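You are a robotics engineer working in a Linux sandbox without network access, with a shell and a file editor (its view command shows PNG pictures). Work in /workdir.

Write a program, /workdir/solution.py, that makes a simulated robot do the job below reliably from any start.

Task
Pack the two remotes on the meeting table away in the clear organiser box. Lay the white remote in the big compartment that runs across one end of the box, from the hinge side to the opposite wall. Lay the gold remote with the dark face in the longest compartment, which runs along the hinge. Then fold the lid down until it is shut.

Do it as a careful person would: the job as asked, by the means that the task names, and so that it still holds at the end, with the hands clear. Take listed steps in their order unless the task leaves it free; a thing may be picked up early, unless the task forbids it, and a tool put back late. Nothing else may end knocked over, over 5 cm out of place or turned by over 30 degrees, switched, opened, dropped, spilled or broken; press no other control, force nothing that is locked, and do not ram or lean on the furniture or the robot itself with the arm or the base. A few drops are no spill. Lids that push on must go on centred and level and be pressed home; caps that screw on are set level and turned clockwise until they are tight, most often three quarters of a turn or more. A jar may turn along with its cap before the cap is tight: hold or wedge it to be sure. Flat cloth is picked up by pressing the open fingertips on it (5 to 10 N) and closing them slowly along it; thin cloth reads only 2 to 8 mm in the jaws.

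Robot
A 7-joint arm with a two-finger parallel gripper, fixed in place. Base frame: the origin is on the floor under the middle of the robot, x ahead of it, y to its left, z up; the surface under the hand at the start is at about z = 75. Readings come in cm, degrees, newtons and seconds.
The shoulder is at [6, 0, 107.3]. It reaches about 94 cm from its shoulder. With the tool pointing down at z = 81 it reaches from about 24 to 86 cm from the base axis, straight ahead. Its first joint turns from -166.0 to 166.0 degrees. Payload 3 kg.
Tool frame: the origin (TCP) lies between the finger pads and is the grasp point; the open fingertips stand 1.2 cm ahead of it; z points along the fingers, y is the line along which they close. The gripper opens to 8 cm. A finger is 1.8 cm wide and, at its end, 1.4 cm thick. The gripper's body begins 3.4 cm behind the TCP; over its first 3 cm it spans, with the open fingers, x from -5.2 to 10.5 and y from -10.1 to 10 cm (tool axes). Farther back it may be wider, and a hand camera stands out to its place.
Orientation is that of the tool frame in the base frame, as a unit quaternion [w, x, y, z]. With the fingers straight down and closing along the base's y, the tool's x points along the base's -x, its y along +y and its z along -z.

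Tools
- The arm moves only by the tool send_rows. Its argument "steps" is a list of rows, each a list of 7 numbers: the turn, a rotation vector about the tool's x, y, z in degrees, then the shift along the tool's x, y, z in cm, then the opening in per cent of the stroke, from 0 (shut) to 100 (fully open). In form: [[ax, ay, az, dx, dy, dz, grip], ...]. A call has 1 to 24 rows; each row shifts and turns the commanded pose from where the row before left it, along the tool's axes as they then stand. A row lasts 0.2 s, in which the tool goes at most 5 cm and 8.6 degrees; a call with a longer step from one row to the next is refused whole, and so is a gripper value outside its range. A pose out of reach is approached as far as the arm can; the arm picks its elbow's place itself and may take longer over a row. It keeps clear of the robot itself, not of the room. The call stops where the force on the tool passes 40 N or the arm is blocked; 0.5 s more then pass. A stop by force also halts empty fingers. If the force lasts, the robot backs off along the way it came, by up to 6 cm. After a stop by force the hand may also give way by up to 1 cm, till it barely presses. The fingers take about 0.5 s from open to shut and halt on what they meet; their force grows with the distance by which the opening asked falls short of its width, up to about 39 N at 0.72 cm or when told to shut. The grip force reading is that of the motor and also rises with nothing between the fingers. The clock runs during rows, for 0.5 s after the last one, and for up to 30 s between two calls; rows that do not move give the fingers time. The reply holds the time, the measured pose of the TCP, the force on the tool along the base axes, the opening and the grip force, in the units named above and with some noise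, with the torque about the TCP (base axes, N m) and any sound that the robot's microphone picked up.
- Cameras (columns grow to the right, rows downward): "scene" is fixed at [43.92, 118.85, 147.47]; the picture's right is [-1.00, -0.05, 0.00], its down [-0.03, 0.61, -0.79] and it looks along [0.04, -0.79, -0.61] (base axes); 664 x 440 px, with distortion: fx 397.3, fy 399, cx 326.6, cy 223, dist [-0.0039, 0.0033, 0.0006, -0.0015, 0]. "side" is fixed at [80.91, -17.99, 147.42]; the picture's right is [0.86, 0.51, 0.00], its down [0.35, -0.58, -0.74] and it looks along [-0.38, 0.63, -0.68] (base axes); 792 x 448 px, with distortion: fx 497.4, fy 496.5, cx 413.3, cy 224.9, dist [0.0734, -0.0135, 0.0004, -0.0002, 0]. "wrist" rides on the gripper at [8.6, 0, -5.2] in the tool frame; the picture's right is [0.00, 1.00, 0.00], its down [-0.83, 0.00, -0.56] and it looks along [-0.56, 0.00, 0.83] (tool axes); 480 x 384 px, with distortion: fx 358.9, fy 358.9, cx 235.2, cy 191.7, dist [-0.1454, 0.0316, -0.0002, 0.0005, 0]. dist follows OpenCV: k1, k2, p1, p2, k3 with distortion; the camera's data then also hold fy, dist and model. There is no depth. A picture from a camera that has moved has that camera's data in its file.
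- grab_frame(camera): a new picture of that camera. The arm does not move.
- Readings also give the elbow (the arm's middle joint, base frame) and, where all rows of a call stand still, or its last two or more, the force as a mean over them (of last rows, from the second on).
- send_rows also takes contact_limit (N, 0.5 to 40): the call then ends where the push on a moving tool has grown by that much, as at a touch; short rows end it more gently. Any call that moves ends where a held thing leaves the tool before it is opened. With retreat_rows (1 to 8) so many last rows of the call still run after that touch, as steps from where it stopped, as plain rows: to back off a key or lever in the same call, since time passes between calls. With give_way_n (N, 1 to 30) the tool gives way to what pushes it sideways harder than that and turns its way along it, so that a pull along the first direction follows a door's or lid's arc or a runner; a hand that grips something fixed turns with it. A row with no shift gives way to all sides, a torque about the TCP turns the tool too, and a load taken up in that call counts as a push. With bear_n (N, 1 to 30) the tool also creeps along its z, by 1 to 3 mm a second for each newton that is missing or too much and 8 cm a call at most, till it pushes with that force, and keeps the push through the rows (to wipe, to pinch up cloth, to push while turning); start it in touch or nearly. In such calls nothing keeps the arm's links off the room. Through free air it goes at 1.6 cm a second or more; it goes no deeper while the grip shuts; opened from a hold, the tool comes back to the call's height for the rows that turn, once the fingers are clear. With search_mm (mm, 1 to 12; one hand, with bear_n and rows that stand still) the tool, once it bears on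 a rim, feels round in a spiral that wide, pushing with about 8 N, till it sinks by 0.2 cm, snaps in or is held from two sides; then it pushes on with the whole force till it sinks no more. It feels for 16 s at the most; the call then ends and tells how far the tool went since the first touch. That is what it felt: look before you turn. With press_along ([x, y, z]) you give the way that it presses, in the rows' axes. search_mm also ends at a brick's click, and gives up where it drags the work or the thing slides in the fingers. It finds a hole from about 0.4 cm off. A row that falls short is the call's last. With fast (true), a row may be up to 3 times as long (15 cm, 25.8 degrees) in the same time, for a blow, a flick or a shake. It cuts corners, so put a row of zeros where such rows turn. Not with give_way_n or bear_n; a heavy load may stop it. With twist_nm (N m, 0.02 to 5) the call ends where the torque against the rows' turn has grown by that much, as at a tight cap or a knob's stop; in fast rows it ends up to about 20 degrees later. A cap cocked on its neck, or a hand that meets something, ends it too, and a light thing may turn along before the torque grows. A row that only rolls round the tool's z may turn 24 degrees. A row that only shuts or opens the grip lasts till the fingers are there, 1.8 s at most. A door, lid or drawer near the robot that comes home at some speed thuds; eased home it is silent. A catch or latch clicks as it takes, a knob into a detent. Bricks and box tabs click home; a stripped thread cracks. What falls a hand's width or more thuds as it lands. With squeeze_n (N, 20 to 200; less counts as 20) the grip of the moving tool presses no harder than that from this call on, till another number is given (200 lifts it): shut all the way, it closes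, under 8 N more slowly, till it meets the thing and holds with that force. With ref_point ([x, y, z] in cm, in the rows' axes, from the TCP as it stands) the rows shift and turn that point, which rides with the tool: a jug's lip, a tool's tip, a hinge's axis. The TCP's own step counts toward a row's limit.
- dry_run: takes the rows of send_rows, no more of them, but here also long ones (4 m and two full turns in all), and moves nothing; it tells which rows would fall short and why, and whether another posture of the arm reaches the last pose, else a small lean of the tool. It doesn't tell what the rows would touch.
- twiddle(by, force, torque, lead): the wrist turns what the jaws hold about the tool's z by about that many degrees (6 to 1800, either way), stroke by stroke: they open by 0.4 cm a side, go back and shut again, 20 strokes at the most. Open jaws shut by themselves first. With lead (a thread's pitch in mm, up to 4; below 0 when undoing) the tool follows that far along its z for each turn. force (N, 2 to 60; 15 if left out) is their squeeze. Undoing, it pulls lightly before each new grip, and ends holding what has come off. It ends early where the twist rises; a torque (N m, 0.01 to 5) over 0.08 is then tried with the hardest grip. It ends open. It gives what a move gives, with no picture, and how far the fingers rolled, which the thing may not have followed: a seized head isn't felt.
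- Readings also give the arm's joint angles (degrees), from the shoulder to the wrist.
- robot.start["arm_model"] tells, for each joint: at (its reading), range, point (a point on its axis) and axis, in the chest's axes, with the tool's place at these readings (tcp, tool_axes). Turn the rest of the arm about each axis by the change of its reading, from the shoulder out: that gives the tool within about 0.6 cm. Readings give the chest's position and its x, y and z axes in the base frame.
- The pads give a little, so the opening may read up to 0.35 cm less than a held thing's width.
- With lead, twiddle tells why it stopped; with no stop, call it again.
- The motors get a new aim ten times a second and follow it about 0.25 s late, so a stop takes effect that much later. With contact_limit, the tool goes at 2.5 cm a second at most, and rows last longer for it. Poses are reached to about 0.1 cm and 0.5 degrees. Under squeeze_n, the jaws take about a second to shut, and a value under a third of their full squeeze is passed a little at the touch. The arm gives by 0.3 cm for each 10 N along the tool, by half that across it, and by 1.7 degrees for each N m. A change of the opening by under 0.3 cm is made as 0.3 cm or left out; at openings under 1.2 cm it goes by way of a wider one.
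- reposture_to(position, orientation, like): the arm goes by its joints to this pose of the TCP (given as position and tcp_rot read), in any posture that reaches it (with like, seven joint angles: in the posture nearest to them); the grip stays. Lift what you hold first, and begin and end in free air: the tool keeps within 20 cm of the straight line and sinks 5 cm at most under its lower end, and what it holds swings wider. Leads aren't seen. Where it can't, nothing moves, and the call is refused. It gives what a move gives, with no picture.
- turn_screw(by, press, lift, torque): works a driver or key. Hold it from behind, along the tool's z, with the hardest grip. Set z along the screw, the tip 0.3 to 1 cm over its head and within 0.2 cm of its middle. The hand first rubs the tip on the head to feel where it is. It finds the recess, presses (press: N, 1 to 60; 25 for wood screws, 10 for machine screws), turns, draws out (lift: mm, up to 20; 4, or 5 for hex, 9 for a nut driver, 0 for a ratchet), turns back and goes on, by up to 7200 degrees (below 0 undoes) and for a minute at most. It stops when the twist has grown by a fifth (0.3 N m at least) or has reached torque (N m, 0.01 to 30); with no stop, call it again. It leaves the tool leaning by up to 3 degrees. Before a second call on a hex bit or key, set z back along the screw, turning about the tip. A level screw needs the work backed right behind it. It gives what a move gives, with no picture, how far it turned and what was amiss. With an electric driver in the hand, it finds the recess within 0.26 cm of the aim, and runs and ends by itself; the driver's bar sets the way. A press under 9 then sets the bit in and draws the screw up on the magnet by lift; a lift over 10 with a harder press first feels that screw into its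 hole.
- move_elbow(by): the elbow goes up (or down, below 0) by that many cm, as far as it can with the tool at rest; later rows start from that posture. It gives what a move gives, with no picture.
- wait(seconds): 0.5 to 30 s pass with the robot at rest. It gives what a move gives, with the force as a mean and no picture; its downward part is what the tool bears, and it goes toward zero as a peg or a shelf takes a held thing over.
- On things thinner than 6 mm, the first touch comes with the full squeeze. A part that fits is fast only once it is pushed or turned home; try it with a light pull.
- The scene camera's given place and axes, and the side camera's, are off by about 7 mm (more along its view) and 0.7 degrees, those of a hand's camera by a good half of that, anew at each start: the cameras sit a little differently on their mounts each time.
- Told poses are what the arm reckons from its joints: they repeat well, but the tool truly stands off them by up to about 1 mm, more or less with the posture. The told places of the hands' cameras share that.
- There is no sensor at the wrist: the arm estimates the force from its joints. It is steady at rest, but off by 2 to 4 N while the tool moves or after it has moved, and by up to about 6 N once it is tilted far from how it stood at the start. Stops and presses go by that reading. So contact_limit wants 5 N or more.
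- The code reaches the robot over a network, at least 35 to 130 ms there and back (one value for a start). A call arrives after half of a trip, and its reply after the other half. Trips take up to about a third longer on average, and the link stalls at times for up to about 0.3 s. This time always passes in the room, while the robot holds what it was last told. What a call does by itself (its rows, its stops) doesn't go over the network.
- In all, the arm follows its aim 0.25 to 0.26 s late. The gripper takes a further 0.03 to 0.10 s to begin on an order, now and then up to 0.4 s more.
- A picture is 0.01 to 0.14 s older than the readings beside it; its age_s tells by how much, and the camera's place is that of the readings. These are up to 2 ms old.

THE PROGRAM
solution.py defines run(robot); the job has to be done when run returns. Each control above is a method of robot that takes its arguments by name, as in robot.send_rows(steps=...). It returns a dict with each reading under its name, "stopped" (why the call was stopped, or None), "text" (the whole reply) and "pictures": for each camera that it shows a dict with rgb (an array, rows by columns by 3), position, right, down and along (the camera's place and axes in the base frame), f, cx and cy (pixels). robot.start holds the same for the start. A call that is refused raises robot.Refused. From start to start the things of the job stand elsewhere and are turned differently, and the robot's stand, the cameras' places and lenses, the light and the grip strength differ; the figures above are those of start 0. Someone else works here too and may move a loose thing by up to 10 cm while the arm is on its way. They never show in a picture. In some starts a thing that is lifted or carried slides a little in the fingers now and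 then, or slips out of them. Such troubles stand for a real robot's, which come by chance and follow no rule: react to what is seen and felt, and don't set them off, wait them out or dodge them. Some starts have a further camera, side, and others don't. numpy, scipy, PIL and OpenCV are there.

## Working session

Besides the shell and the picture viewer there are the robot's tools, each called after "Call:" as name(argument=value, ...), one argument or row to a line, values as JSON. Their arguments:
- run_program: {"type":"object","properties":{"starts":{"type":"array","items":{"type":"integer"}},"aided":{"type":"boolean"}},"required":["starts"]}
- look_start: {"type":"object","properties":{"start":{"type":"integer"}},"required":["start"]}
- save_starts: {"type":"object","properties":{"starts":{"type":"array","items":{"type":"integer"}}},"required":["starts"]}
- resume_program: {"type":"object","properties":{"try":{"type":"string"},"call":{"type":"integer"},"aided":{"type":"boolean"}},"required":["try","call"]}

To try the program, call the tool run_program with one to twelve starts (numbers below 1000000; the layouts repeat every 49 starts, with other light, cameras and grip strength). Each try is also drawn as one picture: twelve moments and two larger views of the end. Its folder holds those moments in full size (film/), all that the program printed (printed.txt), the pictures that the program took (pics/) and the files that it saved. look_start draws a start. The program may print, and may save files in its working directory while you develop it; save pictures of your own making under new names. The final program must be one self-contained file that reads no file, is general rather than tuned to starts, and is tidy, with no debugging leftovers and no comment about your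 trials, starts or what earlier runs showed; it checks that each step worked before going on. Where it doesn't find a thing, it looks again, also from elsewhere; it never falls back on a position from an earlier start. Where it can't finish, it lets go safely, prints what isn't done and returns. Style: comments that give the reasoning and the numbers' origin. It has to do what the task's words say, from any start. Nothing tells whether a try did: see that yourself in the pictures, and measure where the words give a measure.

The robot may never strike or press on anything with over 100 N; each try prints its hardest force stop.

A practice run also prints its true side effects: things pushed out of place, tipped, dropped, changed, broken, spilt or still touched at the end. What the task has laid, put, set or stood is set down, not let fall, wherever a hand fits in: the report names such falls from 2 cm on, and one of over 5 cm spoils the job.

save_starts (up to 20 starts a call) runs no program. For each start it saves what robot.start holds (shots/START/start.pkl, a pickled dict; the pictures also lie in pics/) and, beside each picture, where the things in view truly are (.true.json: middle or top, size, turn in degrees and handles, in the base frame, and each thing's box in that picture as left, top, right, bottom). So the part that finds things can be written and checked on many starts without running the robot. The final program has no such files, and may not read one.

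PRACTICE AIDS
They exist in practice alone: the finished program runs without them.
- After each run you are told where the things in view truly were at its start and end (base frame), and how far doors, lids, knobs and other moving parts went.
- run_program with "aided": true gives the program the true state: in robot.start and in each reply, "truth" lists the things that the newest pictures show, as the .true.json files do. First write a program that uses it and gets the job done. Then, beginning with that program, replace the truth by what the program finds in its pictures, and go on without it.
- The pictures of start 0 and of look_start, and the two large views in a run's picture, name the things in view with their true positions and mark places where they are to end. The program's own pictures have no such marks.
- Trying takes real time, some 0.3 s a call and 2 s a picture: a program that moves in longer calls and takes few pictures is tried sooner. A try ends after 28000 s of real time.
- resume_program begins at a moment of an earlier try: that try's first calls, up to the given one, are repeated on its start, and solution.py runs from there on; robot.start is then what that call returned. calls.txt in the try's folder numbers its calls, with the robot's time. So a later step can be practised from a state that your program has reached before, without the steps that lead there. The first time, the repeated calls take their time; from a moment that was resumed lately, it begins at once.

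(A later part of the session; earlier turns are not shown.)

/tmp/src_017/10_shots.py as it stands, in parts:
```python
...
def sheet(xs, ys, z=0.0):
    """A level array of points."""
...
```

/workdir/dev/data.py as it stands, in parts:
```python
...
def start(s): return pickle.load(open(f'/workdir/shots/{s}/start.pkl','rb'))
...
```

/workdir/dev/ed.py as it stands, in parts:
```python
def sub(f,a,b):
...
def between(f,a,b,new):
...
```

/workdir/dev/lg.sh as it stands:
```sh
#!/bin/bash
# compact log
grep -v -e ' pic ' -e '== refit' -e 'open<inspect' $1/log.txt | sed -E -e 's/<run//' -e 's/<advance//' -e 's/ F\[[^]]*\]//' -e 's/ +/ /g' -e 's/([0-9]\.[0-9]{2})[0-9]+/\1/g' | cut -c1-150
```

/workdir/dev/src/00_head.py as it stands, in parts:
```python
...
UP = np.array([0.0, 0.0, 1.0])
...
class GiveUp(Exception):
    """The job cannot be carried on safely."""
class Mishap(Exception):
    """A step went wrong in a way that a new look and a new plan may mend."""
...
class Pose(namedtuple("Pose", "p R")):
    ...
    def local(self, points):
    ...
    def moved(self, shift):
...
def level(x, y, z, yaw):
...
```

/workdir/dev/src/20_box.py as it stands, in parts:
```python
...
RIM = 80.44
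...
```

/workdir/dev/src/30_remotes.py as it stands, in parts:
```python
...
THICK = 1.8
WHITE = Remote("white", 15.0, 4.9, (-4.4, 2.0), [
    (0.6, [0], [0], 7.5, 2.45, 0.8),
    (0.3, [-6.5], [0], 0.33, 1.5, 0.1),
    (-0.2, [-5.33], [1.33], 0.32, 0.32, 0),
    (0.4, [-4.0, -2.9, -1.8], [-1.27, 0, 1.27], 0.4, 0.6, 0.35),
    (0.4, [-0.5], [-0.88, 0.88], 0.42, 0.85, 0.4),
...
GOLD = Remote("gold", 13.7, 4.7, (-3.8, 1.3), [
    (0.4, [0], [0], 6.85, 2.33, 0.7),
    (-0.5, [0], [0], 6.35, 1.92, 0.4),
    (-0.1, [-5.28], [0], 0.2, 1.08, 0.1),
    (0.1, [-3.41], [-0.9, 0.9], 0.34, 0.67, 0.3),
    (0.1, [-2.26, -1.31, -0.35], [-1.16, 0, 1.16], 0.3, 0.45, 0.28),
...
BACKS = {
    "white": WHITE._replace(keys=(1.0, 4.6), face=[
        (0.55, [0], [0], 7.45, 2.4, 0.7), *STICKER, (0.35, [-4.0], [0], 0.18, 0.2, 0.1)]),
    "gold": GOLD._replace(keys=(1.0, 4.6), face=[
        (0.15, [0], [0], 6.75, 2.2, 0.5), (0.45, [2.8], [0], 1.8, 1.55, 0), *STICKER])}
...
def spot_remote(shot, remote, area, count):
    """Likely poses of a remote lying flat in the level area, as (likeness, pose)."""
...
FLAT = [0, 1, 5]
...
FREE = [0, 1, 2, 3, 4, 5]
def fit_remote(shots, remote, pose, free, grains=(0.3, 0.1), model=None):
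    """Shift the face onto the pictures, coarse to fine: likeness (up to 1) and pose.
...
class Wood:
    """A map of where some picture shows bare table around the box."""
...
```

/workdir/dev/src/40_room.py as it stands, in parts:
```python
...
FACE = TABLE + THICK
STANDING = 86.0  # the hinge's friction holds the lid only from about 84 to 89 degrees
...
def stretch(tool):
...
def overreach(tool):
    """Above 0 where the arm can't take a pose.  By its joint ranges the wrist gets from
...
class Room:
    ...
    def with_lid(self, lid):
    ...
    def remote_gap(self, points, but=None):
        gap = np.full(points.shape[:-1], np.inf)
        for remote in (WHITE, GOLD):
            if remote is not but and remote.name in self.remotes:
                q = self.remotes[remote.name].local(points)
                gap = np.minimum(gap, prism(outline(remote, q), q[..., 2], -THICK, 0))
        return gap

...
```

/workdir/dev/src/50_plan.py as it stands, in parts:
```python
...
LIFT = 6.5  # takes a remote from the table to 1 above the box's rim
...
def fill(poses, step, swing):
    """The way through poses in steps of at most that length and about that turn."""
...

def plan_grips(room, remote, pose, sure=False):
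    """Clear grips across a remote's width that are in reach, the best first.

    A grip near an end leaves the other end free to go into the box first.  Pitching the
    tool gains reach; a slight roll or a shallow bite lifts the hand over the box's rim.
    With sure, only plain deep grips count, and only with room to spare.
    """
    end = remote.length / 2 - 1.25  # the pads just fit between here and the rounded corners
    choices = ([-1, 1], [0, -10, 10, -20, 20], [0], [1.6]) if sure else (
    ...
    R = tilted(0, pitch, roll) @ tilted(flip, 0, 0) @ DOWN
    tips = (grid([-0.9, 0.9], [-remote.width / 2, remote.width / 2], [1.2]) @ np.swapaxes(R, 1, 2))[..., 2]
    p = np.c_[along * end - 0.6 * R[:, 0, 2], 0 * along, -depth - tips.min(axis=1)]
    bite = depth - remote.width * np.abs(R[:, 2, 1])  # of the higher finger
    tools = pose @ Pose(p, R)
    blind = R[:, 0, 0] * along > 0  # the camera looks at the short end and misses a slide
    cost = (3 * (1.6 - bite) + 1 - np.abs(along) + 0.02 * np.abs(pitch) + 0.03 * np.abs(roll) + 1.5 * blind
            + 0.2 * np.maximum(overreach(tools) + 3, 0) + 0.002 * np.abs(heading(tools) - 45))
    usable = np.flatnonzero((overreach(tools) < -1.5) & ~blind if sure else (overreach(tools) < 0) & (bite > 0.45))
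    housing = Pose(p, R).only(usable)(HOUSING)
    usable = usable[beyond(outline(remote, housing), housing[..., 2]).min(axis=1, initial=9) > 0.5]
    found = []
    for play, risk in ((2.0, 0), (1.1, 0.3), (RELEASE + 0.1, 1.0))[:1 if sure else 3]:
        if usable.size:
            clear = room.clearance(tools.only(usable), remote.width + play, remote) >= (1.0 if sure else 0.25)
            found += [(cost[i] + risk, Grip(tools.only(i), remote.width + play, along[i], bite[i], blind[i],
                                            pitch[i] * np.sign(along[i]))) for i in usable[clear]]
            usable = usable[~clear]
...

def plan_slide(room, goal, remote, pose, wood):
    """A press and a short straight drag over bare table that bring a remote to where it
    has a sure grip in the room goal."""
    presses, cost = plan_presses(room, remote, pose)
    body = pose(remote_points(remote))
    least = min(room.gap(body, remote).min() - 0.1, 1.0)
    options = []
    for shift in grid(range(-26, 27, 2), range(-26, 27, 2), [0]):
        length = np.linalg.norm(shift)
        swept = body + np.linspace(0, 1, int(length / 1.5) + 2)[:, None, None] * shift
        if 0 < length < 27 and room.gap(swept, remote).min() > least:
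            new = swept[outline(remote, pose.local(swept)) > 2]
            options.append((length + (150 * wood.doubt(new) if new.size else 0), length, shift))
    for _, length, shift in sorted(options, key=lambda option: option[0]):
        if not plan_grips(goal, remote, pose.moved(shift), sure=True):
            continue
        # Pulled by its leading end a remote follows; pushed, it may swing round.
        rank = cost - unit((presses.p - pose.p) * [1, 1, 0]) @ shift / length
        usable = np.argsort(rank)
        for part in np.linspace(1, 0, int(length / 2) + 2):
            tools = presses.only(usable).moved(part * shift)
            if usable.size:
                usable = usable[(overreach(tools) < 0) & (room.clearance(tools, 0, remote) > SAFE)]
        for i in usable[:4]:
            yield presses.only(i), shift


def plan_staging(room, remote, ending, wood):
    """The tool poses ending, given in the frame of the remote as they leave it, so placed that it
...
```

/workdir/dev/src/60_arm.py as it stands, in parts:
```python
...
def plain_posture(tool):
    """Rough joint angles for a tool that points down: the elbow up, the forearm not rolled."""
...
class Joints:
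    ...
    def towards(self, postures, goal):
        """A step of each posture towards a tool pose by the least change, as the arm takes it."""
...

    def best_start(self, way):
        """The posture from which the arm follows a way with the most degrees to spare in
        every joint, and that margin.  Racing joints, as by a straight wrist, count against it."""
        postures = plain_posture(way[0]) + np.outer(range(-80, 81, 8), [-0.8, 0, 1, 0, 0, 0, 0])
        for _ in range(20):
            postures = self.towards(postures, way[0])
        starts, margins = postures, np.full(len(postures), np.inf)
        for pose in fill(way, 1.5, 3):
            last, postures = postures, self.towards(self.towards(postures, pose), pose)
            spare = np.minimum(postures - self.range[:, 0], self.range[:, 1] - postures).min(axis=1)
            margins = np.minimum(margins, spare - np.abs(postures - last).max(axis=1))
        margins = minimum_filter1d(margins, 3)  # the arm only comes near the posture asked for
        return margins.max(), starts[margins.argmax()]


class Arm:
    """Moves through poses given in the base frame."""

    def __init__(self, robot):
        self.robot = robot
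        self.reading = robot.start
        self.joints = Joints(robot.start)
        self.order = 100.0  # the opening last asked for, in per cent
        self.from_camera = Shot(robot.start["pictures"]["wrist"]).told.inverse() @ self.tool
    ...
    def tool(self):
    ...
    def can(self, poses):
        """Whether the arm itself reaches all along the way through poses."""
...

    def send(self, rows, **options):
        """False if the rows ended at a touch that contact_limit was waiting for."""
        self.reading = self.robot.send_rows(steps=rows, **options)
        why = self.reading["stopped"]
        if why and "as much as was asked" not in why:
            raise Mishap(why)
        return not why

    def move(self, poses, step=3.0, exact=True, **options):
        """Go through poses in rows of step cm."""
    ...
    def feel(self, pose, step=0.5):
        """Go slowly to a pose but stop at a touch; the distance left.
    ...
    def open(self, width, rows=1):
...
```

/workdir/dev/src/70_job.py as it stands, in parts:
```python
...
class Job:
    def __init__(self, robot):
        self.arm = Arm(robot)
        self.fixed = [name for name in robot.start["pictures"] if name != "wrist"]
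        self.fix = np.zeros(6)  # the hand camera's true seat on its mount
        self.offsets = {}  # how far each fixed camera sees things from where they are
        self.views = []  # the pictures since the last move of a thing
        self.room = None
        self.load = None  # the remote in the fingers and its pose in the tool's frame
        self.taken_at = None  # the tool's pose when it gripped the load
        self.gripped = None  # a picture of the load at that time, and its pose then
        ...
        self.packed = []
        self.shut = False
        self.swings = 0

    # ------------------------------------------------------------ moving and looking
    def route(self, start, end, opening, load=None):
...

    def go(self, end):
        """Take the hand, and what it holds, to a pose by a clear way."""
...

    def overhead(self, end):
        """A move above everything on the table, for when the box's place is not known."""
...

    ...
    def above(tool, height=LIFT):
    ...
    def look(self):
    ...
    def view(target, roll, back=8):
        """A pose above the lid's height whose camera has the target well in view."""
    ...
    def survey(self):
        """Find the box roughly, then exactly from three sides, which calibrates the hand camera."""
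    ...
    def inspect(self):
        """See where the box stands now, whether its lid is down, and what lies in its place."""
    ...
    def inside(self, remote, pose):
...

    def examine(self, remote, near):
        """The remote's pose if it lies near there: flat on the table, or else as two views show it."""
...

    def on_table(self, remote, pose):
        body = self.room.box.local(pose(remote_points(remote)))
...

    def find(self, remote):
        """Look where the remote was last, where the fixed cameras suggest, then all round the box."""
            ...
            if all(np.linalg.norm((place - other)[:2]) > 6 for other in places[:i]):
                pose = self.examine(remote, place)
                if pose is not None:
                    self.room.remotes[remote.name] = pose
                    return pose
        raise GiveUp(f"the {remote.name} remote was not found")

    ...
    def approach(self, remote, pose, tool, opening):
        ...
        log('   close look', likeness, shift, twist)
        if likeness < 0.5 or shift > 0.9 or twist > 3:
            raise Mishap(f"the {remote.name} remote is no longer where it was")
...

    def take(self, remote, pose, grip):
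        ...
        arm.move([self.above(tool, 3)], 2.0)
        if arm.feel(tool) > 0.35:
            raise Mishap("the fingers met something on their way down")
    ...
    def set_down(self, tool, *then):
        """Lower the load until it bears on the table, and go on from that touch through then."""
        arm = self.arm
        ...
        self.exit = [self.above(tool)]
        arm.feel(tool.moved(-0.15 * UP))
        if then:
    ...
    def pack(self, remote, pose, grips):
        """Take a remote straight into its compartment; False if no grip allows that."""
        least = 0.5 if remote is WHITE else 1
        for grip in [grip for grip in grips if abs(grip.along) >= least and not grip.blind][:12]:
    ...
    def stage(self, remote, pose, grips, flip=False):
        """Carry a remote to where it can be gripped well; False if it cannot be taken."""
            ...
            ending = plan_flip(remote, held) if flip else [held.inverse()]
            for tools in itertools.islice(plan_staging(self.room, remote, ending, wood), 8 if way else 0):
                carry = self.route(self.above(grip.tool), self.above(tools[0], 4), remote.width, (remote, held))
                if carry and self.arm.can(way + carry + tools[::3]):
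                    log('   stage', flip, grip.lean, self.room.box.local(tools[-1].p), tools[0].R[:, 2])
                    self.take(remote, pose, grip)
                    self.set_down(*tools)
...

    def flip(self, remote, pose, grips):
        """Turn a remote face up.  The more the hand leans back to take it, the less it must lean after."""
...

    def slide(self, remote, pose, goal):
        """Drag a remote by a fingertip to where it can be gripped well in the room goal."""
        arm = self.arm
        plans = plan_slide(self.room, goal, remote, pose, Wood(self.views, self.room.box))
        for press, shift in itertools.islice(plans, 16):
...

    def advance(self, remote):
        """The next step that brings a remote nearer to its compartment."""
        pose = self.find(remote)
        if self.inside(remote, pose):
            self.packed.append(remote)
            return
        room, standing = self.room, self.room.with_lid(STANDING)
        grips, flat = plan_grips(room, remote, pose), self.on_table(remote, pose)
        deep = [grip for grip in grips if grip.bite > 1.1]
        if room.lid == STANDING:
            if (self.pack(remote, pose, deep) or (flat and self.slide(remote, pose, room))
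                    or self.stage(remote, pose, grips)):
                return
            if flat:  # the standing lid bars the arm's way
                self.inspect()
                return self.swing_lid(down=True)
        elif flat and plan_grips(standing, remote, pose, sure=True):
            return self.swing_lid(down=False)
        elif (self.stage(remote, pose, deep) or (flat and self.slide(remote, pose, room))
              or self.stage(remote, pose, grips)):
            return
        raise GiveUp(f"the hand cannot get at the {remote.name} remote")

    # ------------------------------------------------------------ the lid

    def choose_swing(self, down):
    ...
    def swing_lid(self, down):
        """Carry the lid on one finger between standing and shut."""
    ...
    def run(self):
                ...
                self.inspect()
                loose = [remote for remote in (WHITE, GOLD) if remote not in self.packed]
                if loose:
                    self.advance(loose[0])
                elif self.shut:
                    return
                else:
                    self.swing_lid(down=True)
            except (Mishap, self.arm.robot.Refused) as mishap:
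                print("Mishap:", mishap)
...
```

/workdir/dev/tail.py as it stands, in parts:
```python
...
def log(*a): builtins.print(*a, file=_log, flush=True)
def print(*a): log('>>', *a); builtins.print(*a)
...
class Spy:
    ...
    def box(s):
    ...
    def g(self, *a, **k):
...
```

```bash
cd /workdir/dev; export OMP_NUM_THREADS=1 OPENBLAS_NUM_THREADS=1; python3 - <<'E'
from ed import *
sub('40_room.py','''        for remote in (WHITE, GOLD):
            if remote is not but and remote.name in self.remotes:''','''        for remote in (WHITE, GOLD):
            if remote.name in self.remotes and not (but and but.name == remote.name):''')
sub('50_plan.py','''    usable = np.flatnonzero((overreach(tools) < -1.5) & ~blind if sure else (overreach(tools) < 0) & (bite > 0.45))
''','''    usable = (overreach(tools) < -1.5) & ~blind if sure else (overreach(tools) < 0) & (bite > 0.45)
    usable = np.flatnonzero(usable & (stretch(tools.moved(LIFT * UP)) > 22.5))  # it must lift straight up
''')
between('60_arm.py','    def best_start(self, way):','class Arm:','''    def margins(self, postures, way):
        """The fewest degrees to spare in any joint as the arm follows a way from each posture.
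        Racing joints, as by a straight wrist, count against it."""
        margins = np.full(len(postures), np.inf)
        for pose in fill(way, 1.5, 3):
            last, postures = postures, self.towards(self.towards(postures, pose), pose)
            spare = np.minimum(postures - self.range[:, 0], self.range[:, 1] - postures).min(axis=1)
            margins = np.minimum(margins, spare - np.abs(postures - last).max(axis=1))
        return margins

    def best_start(self, way):
        """The greatest margin along a way, and the posture to start it in."""
        postures = plain_posture(way[0]) + np.outer(range(-80, 81, 8), [-0.8, 0, 1, 0, 0, 0, 0])
        for _ in range(20):
            postures = self.towards(postures, way[0])
        margins = minimum_filter1d(self.margins(postures, way), 3)  # the arm only comes near a posture
        return margins.max(), postures[margins.argmax()]


''')
sub('60_arm.py','''    def send(self, rows, **options):''','''    def margin(self, poses):
        return self.joints.margins(np.array([self.reading["joint angles"]], float), [self.tool] + poses)[0]

    def send(self, rows, **options):''')
f='70_job.py'
sub(f,'''        self.swings = 0
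''','''        self.swings = self.flips = 0
''')
between(f,'    def go(self, end):','    def overhead','''    def clear_way(self, end):
        way = self.route(self.arm.tool, end, self.arm.opening, self.load)
        return way if way and self.arm.can(way) else None

    def go(self, end):
        """Take the hand, and what it holds, to a pose by a clear way."""
        way = self.clear_way(end)
        if way is None:
            raise Mishap("there is no clear way for the hand")
        self.arm.move(way, 3.0 if self.load else 4.0)

''')
between(f,'    def examine(self, remote, near):','    def on_table','''    def looks_at(self, place):
        """Pictures of a place, from one side after the other."""
        for roll in (0, 75, -75, 150):
            way = self.clear_way(self.view(place, roll))
            if way:
                self.arm.move(way, 4.0)
                yield self.look()

    def examine(self, remote, near):
        """If the remote lies near there, the side of it that shows and its pose.

        One view will do for a remote that lies flat and face up; a fallen one takes two.
        """
        xs, ys = near[:2, None] + np.arange(-26, 26, 0.2)
        shots = []
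        for shot in itertools.islice(self.looks_at(near), 2):
            shots.append(shot)
            if len(shots) == 1:
                likeness, pose = spot_remote(shot, remote, sheet(xs, ys, FACE), 3)[0]
                log('   examine', remote.name, likeness, self.room.box.local(pose.p))
                if likeness > 0.75 and self.on_table(remote, pose):
                    return remote, pose
        fits = [(*fit_remote(shots, side, guess, FREE, (0.5, 0.3, 0.15)), side)
                for side in (remote, BACKS[remote.name]) for shot in shots
                for z in (FACE, FACE + 3, RIM + THICK + 0.5)
                for _, guess in spot_remote(shot, side, sheet(xs, ys, z), 1)]
        likeness, pose, side = max(fits, key=lambda fit: fit[0], default=(0, None, None))
        log('   examine free', remote.name, likeness, pose and (self.room.box.local(pose.p), pose.R[2]), 'BACK' * (side is not remote))
        if likeness < 0.55:  # other things reach about 0.45
            return None
        if self.on_table(remote, pose):
            pose = fit_remote(shots, side, level(*pose.p[:2], FACE, pose.yaw), FLAT)[1]
        return side, pose

''')
sub(f,'''                pose = self.examine(remote, place)
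                if pose is not None:
                    self.room.remotes[remote.name] = pose
                    return pose
''','''                found = self.examine(remote, place)
                if found:
                    self.room.remotes[remote.name] = found[1]
                    return found
''')
sub(f,"if likeness < 0.5 or shift > 0.9","if likeness < 0.42 or shift > 0.9")
sub(f,'''        """Lower the load until it bears on the table, and go on from that touch through then."""''','''        """Lower the load on to the table, and go on from there through the poses then."""''')
sub(f,"arm.feel(tool.moved(-0.15 * UP))","arm.feel(tool)")
sub(f,"least = 0.5 if remote is WHITE else 1",'least = 0.5 if remote.name == "white" else 1')
sub(f,'''            for tools in itertools.islice(plan_staging(self.room, remote, ending, wood), 8 if way else 0):
                carry = self.route(self.above(grip.tool), self.above(tools[0], 4), remote.width, (remote, held))
                if carry and self.arm.can(way + carry + tools[::3]):
                    log('   stage', flip, grip.lean, self.room.box.local(tools[-1].p), tools[0].R[:, 2])
''','''            for tools in itertools.islice(plan_staging(self.room, remote, ending, wood), 16 if way else 0):
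                carry = self.route(self.above(grip.tool), self.above(tools[0], 4), remote.width, (remote, held))
                if (carry and (not flip or self.arm.margin(way + carry + tools) > 8)
                        and self.arm.can(way + carry + tools[::3])):
                    log('   stage', flip, grip.lean, grip.along, self.room.box.local(tools[-1].p), tools[0].R[:, 2], self.arm.margin(way + carry + tools))
''')
between(f,'    def flip(self, remote, pose, grips):','    def slide(','''    def flip(self, back, pose, grips):
        """Turn a remote face up.  The more the hand leans back to take it, the less it must lean
        after.  It is taken by its battery cover's end, as trailing might slide the cover open."""
        self.flips += 1
        grips = [grip for grip in grips if grip.along == -1 and grip.lean >= 20 and not grip.blind]
        return self.stage(back, pose, sorted(grips, key=lambda grip: -grip.lean), flip=True)

''')
between(f,'    def advance(self, remote):','    # ------------------------------------------------------------ the lid','''    def advance(self, remote):
        """Take the next step that brings a remote nearer to its compartment; False if it lies there."""
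        if remote in self.packed:
            return False
        side, pose = self.find(remote)
        if self.inside(remote, pose):
            self.packed.append(remote)
            return False
        room, flat = self.room, self.on_table(remote, pose)
        grips = plan_grips(room, side, pose)
        deep = [grip for grip in grips if grip.bite > 1.1]
        if side is not remote and self.flips < 4 and (self.flip(side, pose, deep) or self.stage(side, pose, grips)):
            return True
        if room.lid != STANDING and flat and plan_grips(room.with_lid(STANDING), side, pose, sure=True):
            self.swing_lid(down=False)
        elif not ((self.pack if room.lid == STANDING else self.stage)(side, pose, deep)
                  or (flat and side is remote and self.slide(remote, pose))  # a press on its back would work its keys
                  or self.stage(side, pose, grips)):
            if room.lid != STANDING or not flat:
                raise GiveUp(f"the hand cannot get at the {remote.name} remote")
            self.inspect()
            self.swing_lid(down=True)  # the standing lid bars the arm's way
        return True

''')
sub(f,'''    def slide(self, remote, pose, goal):
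        """Drag a remote by a fingertip to where it can be gripped well in the room goal."""
        arm = self.arm
        plans = plan_slide(self.room, goal, remote, pose, Wood(self.views, self.room.box))''','''    def slide(self, remote, pose):
        """Drag a remote by the fingertips to where it can be gripped well; False if there is no way."""
        arm = self.arm
        plans = plan_slide(self.room, remote, pose, Wood(self.views, self.room.box))''')
sub('50_plan.py','''def plan_slide(room, goal, remote, pose, wood):
    """A press and a short straight drag over bare table that bring a remote to where it
    has a sure grip in the room goal."""''','''def plan_slide(room, remote, pose, wood):
    """A press and a short straight drag over bare table that bring a remote to where it
    has a sure grip."""''')
sub('50_plan.py','plan_grips(goal, remote','plan_grips(room, remote')
sub(f,'''                loose = [remote for remote in (WHITE, GOLD) if remote not in self.packed]
                if loose:
                    self.advance(loose[0])
                elif self.shut:
                    return
                else:
                    self.swing_lid(down=True)
''','''                if self.advance(WHITE) or self.advance(GOLD):
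                    continue
                if self.shut:
                    return
                self.swing_lid(down=True)
''')
E
cat > x7.py <<'E'

def run(robot):
    job = Job(Spy(robot)); job.survey(); job.inspect()
    which = GOLD if int(abs(robot.start['position'][1]) * 100) % 2 else WHITE
    _, pose = job.find(which)
    grips = [g for g in plan_grips(job.room, which, pose) if g.bite > 1.1]
    grips = [g for g in grips if abs(g.along) == 1 and g.lean >= 20 and not g.blind]
    try: log('EXPERIMENT', which.name, job.stage(which, pose, sorted(grips, key=lambda grip: -grip.lean), flip=True))
    except Mishap as e: log('EXPERIMENT mishap', e)
    job.survey = lambda: None
    try: job.run()
    except GiveUp as e: print('giveup', e)
    log([ (k, v.get('now')) for k, v in job.arm.robot.T.items() if 'cover' in k])
E
sed -i "s/ev.append('hold'+','.join(re.findall(r'=(\[-\\\\d.\]+)',l)))/ev.append('hold'+','.join(re.findall(r'=([-\\\\d.]+)',l))+' m%.0f'%float(l.split(')')[1].split()[0]))/" sm.py; grep hold sm.py; ./build.sh x7.py
```

```text
        elif l.startswith('   hold'): ev.append('hold'+','.join(re.findall(r'=([-\d.]+)',l))+' m%.0f'%float(l.split(')')[1].split()[0]))
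1608 lines
```

Call:
run_program(
  starts=[11,13,14,18,22,23],
  aided=true,
)

```text
start 11: the program ran to its end; ended at 321 s after 147 calls; force stops 0; side effects: gold remote was let fall 4 cm into its place; picture: runs/034_start11/film.png
truly, at the start (base frame, cm): white office remote middle [55.6, 61.1, 75.9], turned 23.0 degrees; organiser's left compartment top [60.8, 29.3, 75.2], turned -45.0 degrees; gold remote middle [46.1, 22.3, 75.9], turned -128.0 degrees; organiser's long back compartment top [75.9, 20.5, 75.2], turned -45.0 degrees; organiser lid middle [76.4, 28.4, 90.4], turned to 86.0 degrees (shut 0.0, open 191.0)
truly, at the end (base frame, cm): white office remote middle [60.7, 29.1, 76.1], turned -44.0 degrees; organiser's left compartment top [60.8, 29.3, 75.2], turned -45.0 degrees; gold remote middle [74.8, 20.9, 76.1], turned 53.0 degrees; organiser's long back compartment top [75.9, 20.6, 75.2], turned -45.0 degrees; organiser lid middle [69.1, 21.0, 81.3], turned to -0.0 degrees (shut 0.0, open 191.0); organiser latch middle [61.5, 13.5, 80.0], turned to 26.0 degrees (shut 0.0, open 80.0); lock key middle [58.9, 25.4, 77.1], slid to -0.0 (shut 0.0, open 0.1); clean key middle [57.9, 26.2, 77.1], slid to -0.0 (shut 0.0, open 0.1); light key middle [59.6, 26.1, 77.1], slid to -0.0 (shut 0.0, open 0.1); timer key middle [57.0, 27.1, 77.1], slid to -0.0 (shut 0.0, open 0.1); quiet key middle [58.7, 27.0, 77.1], slid to -0.0 (shut 0.0, open 0.1); turbo key middle [60.4, 26.9, 77.1], slid to -0.0 (shut 0.0, open 0.1); eco key middle [57.8, 27.9, 77.1], slid to -0.0 (shut 0.0, open 0.1); sleep key middle [59.4, 27.8, 77.1], slid to -0.0 (shut 0.0, open 0.1); swing key middle [58.5, 28.7, 77.1], slid to -0.0 (shut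 0.0, open 0.1); fan key middle [61.0, 28.1, 77.1], slid to -0.0 (shut 0.0, open 0.1)
truly, parts that move: organiser lid turns from 0 (shut) to 191 (open) degrees: 86 at the start, -0 to 86 on the way, -0 at the end; organiser latch turns from 0 (shut) to 80 (open) degrees: 26 at the start, 26 to 26 on the way, 26 at the end; mode key slides from 0 (shut) to 1 (open) mm: -0 at the start, -0 to -0 on the way, -0 at the end; fan key slides from 0 (shut) to 1 (open) mm: -0 at the start, -0 to -0 on the way, -0 at the end; power key slides from 0 (shut) to 1 (open) mm: -0 at the start, -0 to -0 on the way, -0 at the end; turbo key slides from 0 (shut) to 1 (open) mm: -0 at the start, -0 to -0 on the way, -0 at the end; minus key slides from 0 (shut) to 1 (open) mm: -0 at the start, -0 to -0 on the way, -0 at the end; plus key slides from 0 (shut) to 1 (open) mm: -0 at the start, -0 to -0 on the way, -0 at the end

start 13: the program ran to its end; ended at 662 s after 277 calls; force stops 0; side effects: gold remote was let fall 4 cm into its place; picture: runs/034_start13/film.png
truly, at the start (base frame, cm): white office remote middle [53.8, 62.8, 75.9], turned 104.0 degrees; organiser's left compartment top [58.7, 37.7, 75.2], turned -90.0 degrees; gold remote middle [35.6, 41.3, 75.9], turned -111.0 degrees; organiser's long back compartment top [63.2, 20.8, 75.2], turned -90.0 degrees; organiser lid middle [69.1, 26.0, 90.4], turned to 86.0 degrees (shut 0.0, open 191.0)
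truly, at the end (base frame, cm): white office remote middle [59.5, 37.5, 76.1], turned -91.0 degrees; organiser's left compartment top [59.7, 37.6, 75.2], turned -91.0 degrees; gold remote middle [63.2, 20.8, 76.1], turned 174.0 degrees; organiser's long back compartment top [63.7, 20.7, 75.2], turned -91.0 degrees; organiser lid middle [79.1, 25.5, 77.2], turned to 191.7 degrees (shut 0.0, open 191.0); organiser box middle [59.1, 25.9, 77.7], turned -91.0 degrees; power key middle [62.0, 20.1, 77.1], slid to -0.0 (shut 0.0, open 0.1); turbo key middle [62.1, 21.2, 77.1], slid to -0.0 (shut 0.0, open 0.1); light key middle [62.2, 22.2, 77.1], slid to -0.0 (shut 0.0, open 0.1); lock key middle [62.3, 23.1, 77.1], slid to -0.0 (shut 0.0, open 0.1); plus key middle [62.6, 24.2, 77.1], slid to -0.0 (shut 0.0, open 0.1); fan key middle [63.1, 20.0, 77.1], slid to -0.0 (shut 0.0, open 0.1); sleep key middle [63.2, 21.1, 77.1], slid to -0.0 (shut 0.0, open 0.1); quiet key middle [63.3, 22.1, 77.1], slid to -0.0 (shut 0.0, open 0.1); clean key middle [63.4, 23.0, 77.1], slid to -0.0 (shut 0.0, open 0.1); mode key middle [64.3, 19.9, 77.1], slid to -0.0 (shut 0.0, open 0.1)
truly, parts that move: organiser lid turns from 0 (shut) to 191 (open) degrees: 86 at the start, 86 to 191.7 on the way, 191.7 at the end; organiser latch turns from 0 (shut) to 80 (open) degrees: 26 at the start, 26 to 26.1 on the way, 26.1 at the end; power key slides from 0 (shut) to 1 (open) mm: -0 at the start, -0 to -0 on the way, -0 at the end; fan key slides from 0 (shut) to 1 (open) mm: -0 at the start, -0 to -0 on the way, -0 at the end; turbo key slides from 0 (shut) to 1 (open) mm: -0 at the start, -0 to -0 on the way, -0 at the end; mode key slides from 0 (shut) to 1 (open) mm: -0 at the start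, -0 to -0 on the way, -0 at the end; sleep key slides from 0 (shut) to 1 (open) mm: -0 at the start, -0 to -0 on the way, -0 at the end; light key slides from 0 (shut) to 1 (open) mm: -0 at the start, -0 to -0 on the way, -0 at the end
giveup the lid does not follow the hand

start 14: the program ran to its end; ended at 195 s after 96 calls; force stops 0; side effects: gold remote was let fall 4 cm into its place; picture: runs/034_start14/film.png
truly, at the start (base frame, cm): white office remote middle [45.9, 63.6, 75.9], turned -168.0 degrees; organiser's left compartment top [63.7, 37.7, 75.2], turned -90.0 degrees; gold remote middle [40.7, 39.9, 75.9], turned 159.0 degrees; organiser's long back compartment top [68.2, 20.8, 75.2], turned -90.0 degrees; organiser lid middle [74.1, 26.0, 90.4], turned to 86.0 degrees (shut 0.0, open 191.0); organiser latch middle [72.0, 26.0, 101.0], turned to 26.0 degrees (shut 0.0, open 80.0)
truly, at the end (base frame, cm): white office remote middle [64.0, 37.7, 76.1], turned 89.0 degrees; organiser's left compartment top [63.7, 37.7, 75.2], turned -90.0 degrees; gold remote middle [67.9, 23.8, 76.1], turned 166.0 degrees; organiser's long back compartment top [68.1, 20.8, 75.2], turned -90.0 degrees; organiser lid middle [63.6, 26.0, 81.3], turned to -0.0 degrees (shut 0.0, open 191.0); organiser latch middle [53.0, 26.0, 80.0], turned to 26.0 degrees (shut 0.0, open 80.0); organiser box middle [63.4, 26.0, 77.7], turned -90.0 degrees; power key middle [66.5, 23.3, 77.1], slid to -0.0 (shut 0.0, open 0.1); fan key middle [67.6, 23.0, 77.1], slid to -0.0 (shut 0.0, open 0.1); sleep key middle [67.9, 24.1, 77.1], slid to -0.0 (shut 0.0, open 0.1); quiet key middle [68.2, 25.1, 77.1], slid to -0.0 (shut 0.0, open 0.1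); mode key middle [68.8, 22.7, 77.1], slid to -0.0 (shut 0.0, open 0.1); plus key middle [67.8, 27.3, 77.1], slid to -0.0 (shut 0.0, open 0.1); minus key middle [69.5, 26.8, 77.1], slid to -0.0 (shut 0.0, open 0.1); minus key middle [62.8, 36.2, 77.1], slid to -0.0 (shut 0.0, open 0.1); power key middle [62.8, 37.7, 77.1], slid to -0.0 (shut 0.0, open 0.1)
truly, parts that move: organiser lid turns from 0 (shut) to 191 (open) degrees: 86 at the start, -0 to 86 on the way, -0 at the end; organiser latch turns from 0 (shut) to 80 (open) degrees: 26 at the start, 26 to 26 on the way, 26 at the end; mode key slides from 0 (shut) to 1 (open) mm: -0 at the start, -0 to -0 on the way, -0 at the end; swing key slides from 0 (shut) to 1 (open) mm: -0 at the start, -0 to -0 on the way, -0 at the end; fan key slides from 0 (shut) to 1 (open) mm: -0 at the start, -0 to -0 on the way, -0 at the end; eco key slides from 0 (shut) to 1 (open) mm: -0 at the start, -0 to -0 on the way, -0 at the end; sleep key slides from 0 (shut) to 1 (open) mm: -0 at the start, -0 to -0 on the way, -0 at the end; power key slides from 0 (shut) to 1 (open) mm: -0 at the start, -0 to -0 on the way, -0 at the end

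start 18: the program ran to its end; ended at 269 s after 118 calls; force stops 0; side effects: gold remote was let fall 3 cm into its place; picture: runs/034_start18/film.png
truly, at the start (base frame, cm): white office remote middle [46.3, 70.4, 75.9], turned 36.0 degrees; organiser's left compartment top [58.7, 37.7, 75.2], turned -90.0 degrees; gold remote middle [39.1, 3.6, 75.9], turned 177.0 degrees; organiser's long back compartment top [63.2, 20.8, 75.2], turned -90.0 degrees; organiser lid middle [69.1, 26.0, 90.4], turned to 86.0 degrees (shut 0.0, open 191.0); organiser latch middle [67.0, 26.0, 101.0], turned to 26.0 degrees (shut 0.0, open 80.0)
truly, at the end (base frame, cm): white office remote middle [59.0, 37.5, 76.1], turned -89.0 degrees; organiser's left compartment top [58.8, 37.7, 75.2], turned -90.0 degrees; gold remote middle [62.0, 20.7, 76.1], turned -178.0 degrees; organiser's long back compartment top [63.2, 20.8, 75.2], turned -90.0 degrees; organiser lid middle [58.7, 26.0, 81.3], turned to -0.0 degrees (shut 0.0, open 191.0); organiser latch middle [48.0, 26.0, 80.0], turned to 26.0 degrees (shut 0.0, open 80.0); organiser box middle [58.5, 26.0, 77.7], turned -90.0 degrees; light key middle [60.8, 21.9, 77.1], slid to -0.0 (shut 0.0, open 0.1); power key middle [60.9, 19.8, 77.1], slid to -0.0 (shut 0.0, open 0.1); plus key middle [61.0, 24.0, 77.1], slid to -0.0 (shut 0.0, open 0.1); sleep key middle [62.0, 21.0, 77.1], slid to -0.0 (shut 0.0, open 0.1); quiet key middle [62.0, 21.9, 77.1], slid to -0.0 (shut 0.0, open 0.1); fan key middle [62.1, 19.8, 77.1], slid to -0.0 (shut 0.0, open 0.1); clean key middle [62.0, 22.9, 77.1], slid to -0.0 (shut 0.0, open 0.1); minus key middle [62.8, 24.0, 77.1], slid to -0.0 (shut 0.0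, open 0.1); mode key middle [63.2, 19.9, 77.1], slid to -0.0 (shut 0.0, open 0.1)
truly, parts that move: organiser lid turns from 0 (shut) to 191 (open) degrees: 86 at the start, -0 to 86.2 on the way, -0 at the end; organiser latch turns from 0 (shut) to 80 (open) degrees: 26 at the start, 26 to 26 on the way, 26 at the end; minus key slides from 0 (shut) to 1 (open) mm: -0 at the start, -0 to -0 on the way, -0 at the end; plus key slides from 0 (shut) to 1 (open) mm: -0 at the start, -0 to -0 on the way, -0 at the end; light key slides from 0 (shut) to 1 (open) mm: -0 at the start, -0 to -0 on the way, -0 at the end; mode key slides from 0 (shut) to 1 (open) mm: -0 at the start, -0 to -0 on the way, -0 at the end; fan key slides from 0 (shut) to 1 (open) mm: -0 at the start, -0 to -0 on the way, -0 at the end; power key slides from 0 (shut) to 1 (open) mm: -0 at the start, -0 to -0 on the way, -0 at the end

start 22: the program ran to its end; ended at 368 s after 143 calls; force stops 0; side effects: gold remote was let fall 4 cm into its place; picture: runs/034_start22/film.png
truly, at the start (base frame, cm): white office remote middle [37.1, 68.8, 75.9], turned -43.0 degrees; organiser's left compartment top [58.7, 42.7, 75.2], turned -90.0 degrees; gold remote middle [40.1, 44.1, 75.9], turned -81.0 degrees; organiser's long back compartment top [63.2, 25.8, 75.2], turned -90.0 degrees; organiser lid middle [69.1, 31.0, 90.4], turned to 86.0 degrees (shut 0.0, open 191.0); minus key middle [36.7, 44.5, 76.9], slid to -0.0 (shut 0.0, open 0.1); plus key middle [36.9, 42.7, 76.9], slid to -0.0 (shut 0.0, open 0.1); mode key middle [40.7, 45.4, 76.9], slid to -0.0 (shut 0.0, open 0.1); fan key middle [40.9, 44.2, 76.9], slid to -0.0 (shut 0.0, open 0.1);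 power key middle [41.1, 43.1, 76.9], slid to -0.0 (shut 0.0, open 0.1); lock key middle [35.3, 65.0, 76.9], slid to -0.0 (shut 0.0, open 0.1); clean key middle [34.4, 65.9, 76.9], slid to -0.0 (shut 0.0, open 0.1); timer key middle [33.4, 66.8, 76.9], slid to -0.0 (shut 0.0, open 0.1); light key middle [36.0, 65.8, 76.9], slid to -0.0 (shut 0.0, open 0.1); quiet key middle [35.1, 66.7, 76.9], slid to -0.0 (shut 0.0, open 0.1); eco key middle [34.2, 67.5, 76.9], slid to -0.0 (shut 0.0, open 0.1)
truly, at the end (base frame, cm): white office remote middle [58.7, 42.6, 76.1], turned -93.0 degrees; organiser's left compartment top [58.8, 42.7, 75.2], turned -90.0 degrees; gold remote middle [62.7, 26.9, 76.1], turned 174.0 degrees; organiser's long back compartment top [63.2, 25.8, 75.2], turned -90.0 degrees; organiser lid middle [58.7, 31.0, 81.3], turned to -0.0 degrees (shut 0.0, open 191.0); organiser latch middle [48.0, 31.0, 80.0], turned to 26.0 degrees (shut 0.0, open 80.0); organiser box middle [58.5, 31.0, 77.7], turned -90.0 degrees; power key middle [61.4, 26.2, 77.1], slid to -0.0 (shut 0.0, open 0.1); turbo key middle [61.6, 27.3, 77.1], slid to -0.0 (shut 0.0, open 0.1); fan key middle [62.6, 26.1, 77.1], slid to -0.0 (shut 0.0, open 0.1); sleep key middle [62.7, 27.2, 77.1], slid to -0.0 (shut 0.0, open 0.1); plus key middle [62.1, 30.3, 77.1], slid to -0.0 (shut 0.0, open 0.1); mode key middle [63.7, 25.9, 77.1], slid to -0.0 (shut 0.0, open 0.1); minus key middle [63.9, 30.1, 77.1], slid to -0.0 (shut 0.0, open 0.1); lock key middle [54.6, 41.6, 77.1], slid to -0.0 (shut 0.0, open 0.1); light key middle [55.7, 41.5, 77.1], slid to -0.0 (shut 0.0, open 0.1)
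truly, parts that move: organiser lid turns from 0 (shut) to 191 (open) degrees: 86 at the start, -0 to 86 on the way, -0 at the end; minus key slides from 0 (shut) to 1 (open) mm: -0 at the start, -0 to -0 on the way, -0 at the end; plus key slides from 0 (shut) to 1 (open) mm: -0 at the start, -0 to -0 on the way, -0 at the end; mode key slides from 0 (shut) to 1 (open) mm: -0 at the start, -0 to -0 on the way, -0 at the end; fan key slides from 0 (shut) to 1 (open) mm: -0 at the start, -0 to -0 on the way, -0 at the end; power key slides from 0 (shut) to 1 (open) mm: -0 at the start, -0 to -0 on the way, -0 at the end; lock key slides from 0 (shut) to 1 (open) mm: -0 at the start, -0 to -0 on the way, -0 at the end; clean key slides from 0 (shut) to 1 (open) mm: -0 at the start, -0 to -0 on the way, -0 at the end
Mishap: stopped in row 5: the held thing left the tool; the commanded pose is now the measured one

start 23: the program ran to its end; ended at 393 s after 164 calls; force stops 0; side effects: gold remote was let fall 4 cm into its place; picture: runs/034_start23/film.png
truly, at the start (base frame, cm): white office remote middle [36.4, 54.4, 75.9], turned -135.0 degrees; organiser's left compartment top [60.8, 29.3, 75.2], turned -45.0 degrees; gold remote middle [46.4, 9.2, 75.9], turned 33.0 degrees; organiser's long back compartment top [75.9, 20.5, 75.2], turned -45.0 degrees; organiser lid middle [76.4, 28.4, 90.4], turned to 86.0 degrees (shut 0.0, open 191.0)
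truly, at the end (base frame, cm): white office remote middle [60.9, 29.2, 76.1], turned -45.0 degrees; organiser's left compartment top [60.8, 29.3, 75.2], turned -45.0 degrees; gold remote middle [78.1, 17.4, 76.1], turned -129.0 degrees; organiser's long back compartment top [75.9, 20.5, 75.2], turned -45.0 degrees; organiser lid middle [69.1, 21.0, 81.3], turned to -0.0 degrees (shut 0.0, open 191.0); organiser latch middle [61.5, 13.4, 80.0], turned to 26.0 degrees (shut 0.0, open 80.0); lock key middle [59.0, 25.5, 77.1], slid to -0.0 (shut 0.0, open 0.1); clean key middle [58.1, 26.4, 77.1], slid to -0.0 (shut 0.0, open 0.1); light key middle [59.8, 26.3, 77.1], slid to -0.0 (shut 0.0, open 0.1); timer key middle [57.2, 27.4, 77.1], slid to -0.0 (shut 0.0, open 0.1); quiet key middle [58.9, 27.2, 77.1], slid to -0.0 (shut 0.0, open 0.1); turbo key middle [60.5, 27.1, 77.1], slid to -0.0 (shut 0.0, open 0.1); eco key middle [58.0, 28.1, 77.1], slid to -0.0 (shut 0.0, open 0.1); sleep key middle [59.6, 28.0, 77.1], slid to -0.0 (shut 0.0, open 0.1); swing key middle [58.7, 28.9, 77.1], slid to -0.0 (shut 0.0, open 0.1); fan key middle [61.2, 28.3, 77.1], slid to -0.0 (shut 0.0, open 0.1)
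truly, parts that move: organiser lid turns from 0 (shut) to 191 (open) degrees: 86 at the start, -0 to 86.1 on the way, -0 at the end; organiser latch turns from 0 (shut) to 80 (open) degrees: 26 at the start, 26 to 26 on the way, 26 at the end; power key slides from 0 (shut) to 1 (open) mm: -0 at the start, -0 to -0 on the way, -0 at the end; minus key slides from 0 (shut) to 1 (open) mm: -0 at the start, -0 to -0 on the way, -0 at the end; turbo key slides from 0 (shut) to 1 (open) mm: -0 at the start, -0 to -0 on the way, -0 at the end; light key slides from 0 (shut) to 1 (open) mm: -0 at the start, -0 to -0 on the way, -0 at the end; fan key slides from 0 (shut) to 1 (open) mm: -0 at the start, -0 to -0 on the way, -0 at the end; lock key slides from 0 (shut) to 1 (open) mm: -0 at the start, -0 to -0 on the way, -0 at the end
```

```bash
cd /workdir/dev; python3 sm.py 034; grep -H -E 'EXPERIMENT|   stage|examine free|cover' ../runs/034*/log.txt | cut -c9-190
```

```text
034_start11 grip touch@35:set_down< free grip touch@65:set_down< h1.6 grip h4.0 grip hold54,-3.6,1 m39 rep rep rep rep
     lid 86.0 box [68.9 20.8] 45  ->  lid -0.0 box [68.9 20.9] 45 | [ 0. 11.6 76.1] 1 0 | [ 4.2 -4.2 76.1] 98 0
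034_start13 free grip touch@42:set_down< h1.6 grip free grip touch@114:set_down< rep rep free grip touch@146:set_down< h4.0 grip hold54,3.6,-1 m32 rep rep rep rep hold54,3.6,-1 m32 rep rep rep rep hold54,3.6,-1 m32 rep rep rep rep hold54,3.6,-1 m32 rep rep rep rep hold54,3.6,-1 m32 rep rep rep rep hold54,3.6,-1 m32 rep rep rep rep [276:giveup the lid does not follow the hand]
     lid 86.0 box [58.4 26. ] 0  ->  lid 191.7 box [59.1 25.9] -1 | [ 0.2 11.6 76.1] 0 0 | [ 4.1 -5.1 76.1] -95 0
034_start14 h1.6 grip free h4.0 grip hold54,3.6,-1 m35 rep rep rep rep
     lid 86.0 box [63.4 26. ] 0  ->  lid -0.0 box [63.4 26. ] 0 | [ 0.6 11.7 76.1] 179 0 | [ 4.5 -2.2 76.1] -104 0
034_start18 h1.5 grip h4.3 grip rep rep free hold54,3.6,-1 m31 rep rep rep rep
     lid 86.0 box [58.4 26. ] 0  ->  lid -0.0 box [58.5 26. ] 0 | [ 0.5 11.5 76.1] 1 0 | [ 3.5 -5.3 76.1] -88 0
034_start22 free h1.6 grip free h4.0 grip [86:Mishap: stopped in row 5: the held thing left the tool; the commanded po] free h4.0 grip h4.0 touch@121:pack<adva hold54,3.6,-1 m37 rep rep rep rep
     lid 86.0 box [58.4 31. ] 0  ->  lid -0.0 box [58.5 31. ] 0 | [ 0.2 11.6 76.1] -3 0 | [ 4.2 -4.1 76.1] -96 0
034_start23 grip h1.6 grip free free free free grip touch@111:set_down< h4.0 grip hold54,-3.6,1 m40 rep rep rep rep
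     lid 86.0 box [68.9 20.8] 45  ->  lid -0.0 box [68.9 20.8] 45 | [ 0.3 11.6 76.1] 0 0 | [ 4.1 -8.9 76.1] -84 0
034_start11/log.txt:   stage True 28.0 -1.0 [ 3.44 33.21 76.7 ] [ 0.9   0.23 -0.37] 8.650787021513182
034_start11/log.txt:EXPERIMENT white True
034_start11/log.txt:   examine free white 0.8917169 (array([10.1 , 29.21, 76.99]), array([-0.01, -0.03,  1.  ])) BACK
034_start11/log.txt:   stage True 35.0 -1.0 [-2.51 30.   76.7 ] [-0.62 -0.61 -0.48] 31.767743176411628
034_start11/log.txt:[('battery cover', 0.0)]
034_start13/log.txt:   examine free gold 0.83203197 (array([-22.82,  15.39,  77.02]), array([-0.02, -0.09,  1.  ])) 
034_start13/log.txt:   stage True 35.0 1.0 [-21.   -11.85  76.7 ] [-0.    0.87 -0.48] 8.725522076640374
034_start13/log.txt:EXPERIMENT gold True
034_start13/log.txt:   examine free gold 0.5525216 (array([-21.62,  -5.67,  77.19]), array([ 0.  , -0.09,  1.  ])) BACK
034_start13/log.txt:   stage False -0.0 -1.0 [-15.  -20.6  76.4] [ 0.  0. -1.] -3.469978271804507
034_start13/log.txt:   examine free gold 0.60005057 (array([-14.84, -14.67,  76.83]), array([ 0.06, -0.03,  1.  ])) BACK
034_start13/log.txt:   stage True 35.0 -1.0 [-5.07 29.93 76.7 ] [ 0.75 -0.45 -0.48] 12.195939005266851
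034_start13/log.txt:[('battery cover', 0.0), ('cable port cover', None)]
034_start14/log.txt:EXPERIMENT white False
034_start14/log.txt:   examine free gold 0.815148 (array([-22.71,  14.05,  77.06]), array([ 0.03, -0.18,  0.98])) 
034_start18/log.txt:EXPERIMENT gold False
034_start18/log.txt:   examine free gold 0.8311326 (array([ 3.58, -5.29, 77.41]), array([ 0.03, -0.13,  0.99])) 
034_start22/log.txt:   examine free gold 0.8095714 (array([-18.33,  13.2 ,  77.06]), array([-0.07, -0.07,  0.99])) 
034_start22/log.txt:EXPERIMENT gold False
034_start22/log.txt:   examine free gold 0.8123939 (array([-18.39,  13.18,  77.06]), array([-0.06, -0.07,  1.  ])) 
034_start22/log.txt:#87 t256.3  open<recover n1 p[34.45, 43.28, 82.84] F[0.5, -0.1, -1.8] w0.0 q[45, 20, 11, 133, -8, 27, -126]   
034_start22/log.txt:   examine free gold 0.8338047 (array([-18.83,  12.93,  76.98]), array([-0.06, -0.07,  1.  ])) 
034_start23/log.txt:   stage True 35.0 1.0 [-21.   -17.85  76.7 ] [-0.62  0.61 -0.48] 11.82528340228668
034_start23/log.txt:EXPERIMENT gold True
034_start23/log.txt:   examine free gold 0.3595646 (array([-42.77,  34.02,  75.8 ]), array([-0.07, -0.53,  0.84])) BACK
034_start23/log.txt:   examine free gold 0.39121390452570465 (array([-64.75,  46.63,  80.92]), array([-0.05, -0.07,  1.  ])) 
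034_start23/log.txt:   examine free gold 0.5039121 (array([ 19.81, -31.5 ,  81.14]), array([0.36, 0.19, 0.91])) BACK
034_start23/log.txt:   examine free gold 0.5791429 (array([-20.86, -10.96,  76.81]), array([0.02, 0.06, 1.  ])) BACK
034_start23/log.txt:   stage True 35.0 -1.0 [-21.    -5.85  76.7 ] [-0.62  0.61 -0.48] 21.9064115340042
034_start23/log.txt:[('battery cover', 0.0), ('cable port cover', None)]
```

```bash
cd /workdir/dev; ./lg.sh ../runs/034_start13 | grep -n -m3 -E 'lid (8[7-9]|9|1)' 
```

```text
24: lid 89.4 box [58.9 26. ] -1 | [-5.8 36.7 75.9] -165 0 | [-23.6 14.9 75.9] -20 0
26: lid 191.7 box [59.1 25.9] -1 | [-6. 36.8 75.9] -165 0 | [-23.8 15. 75.9] -20 0
29: lid 191.7 box [59.1 25.9] -1 | [-6. 36.8 75.9] -165 0 | [-23.8 15. 82.4] -19 0
```

```bash
cd /workdir/dev; ./lg.sh ../runs/034_start13 | sed -n 8,30p; ls ../runs/034_start13/*.pkl | head -14 | xargs -n1 basename | tr '\n' ' '
```

```text
#12 t24.1 go<inspect n13 p[46.79, 20.7, 106.95] w8.0 q[0, -17, 26, 136, 8, 60, -6] 
 met 0.91 [58.51 26. 0. ] 0.03
 label 0.16 [-0.05 -0. 2.59]
 in place white 0.44 [-6.26 -1.29 77. ]
 in place gold 0.41 [ -1.5 -15.34 77. ]
#18 t42.9 looks_at<examine<find n6 p[30.63, 34.69, 107.11] w8.0 q[17, -26, 35, 140, 16, 62, -13] 
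 examine gold 0.74 [-22.74 15.5 76.8 ]
#21 t47.8 looks_at<examine<find n14 p[40.48, 35.2, 106.92] w8.0 q[22, -10, 22, 129, 5, 60, -88] 
 examine free gold 0.83 (array([-22.82, 15.39, 77.02]), array([-0.02, -0.09, 1. ])) 
 stage True 35.0 1.0 [-21. -11.85 76.7 ] [-0. 0.87 -0.48] 8.72
#29 t98.5 open<approach<take<stage n1 p[40.46, 35.21, 106.93] w6.7 q[22, -10, 22, 129, 5, 60, -88] 
#31 t103.6 go<approach<take<stage n22 p[42.32, 37.98, 86.03] w6.7 q[23, 24, 16, 122, 28, 54, 27] 
#32 t104.6 go<approach<take<stage n2 p[42.59, 38.35, 84.24] w6.7 q[24, 27, 15, 119, 30, 55, 38] 
 close look 0.90 0.21 0.13
#34 t106.1 take<stage n3 p[41.29, 39.16, 79.81] w6.7 q[25, 32, 16, 119, 32, 49, 36] 
#35 t108.1 feel<take<stage n7 p[41.25, 39.14, 76.81] w6.7 q[25, 36, 15, 118, 32, 46, 35] 
 lid 89.4 box [58.9 26. ] -1 | [-5.8 36.7 75.9] -165 0 | [-23.6 14.9 75.9] -20 0
#36 t109.6 open<take<stage n1 p[41.34, 39.12, 76.77] w4.7 q[25, 36, 15, 118, 32, 47, 35] 
 lid 191.7 box [59.1 25.9] -1 | [-6. 36.8 75.9] -165 0 | [-23.8 15. 75.9] -20 0
 grip 1.0 1.39 6.7 [ 4.94 -0. 3.38] 
#38 t111.3 back_off<take<stage n5 p[41.32, 39.15, 83.21] w4.7 q[24, 28, 16, 120, 31, 53, 38] 
 lid 191.7 box [59.1 25.9] -1 | [-6. 36.8 75.9] -165 0 | [-23.8 15. 82.4] -19 0
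#40 t116.6 go<set_down<stage n22 p[37.97, 30.1, 90.8] w4.7 q[-2, 0, 32, 153, 96, 49, -131] 
p002_scene.pkl p003_side.pkl p005_wrist.pkl p007_wrist.pkl p010_wrist.pkl p014_wrist.pkl p015_scene.pkl p016_side.pkl p019_wrist.pkl p022_wrist.pkl p033_wrist.pkl p037_wrist.pkl p050_wrist.pkl p051_scene.pkl 
```

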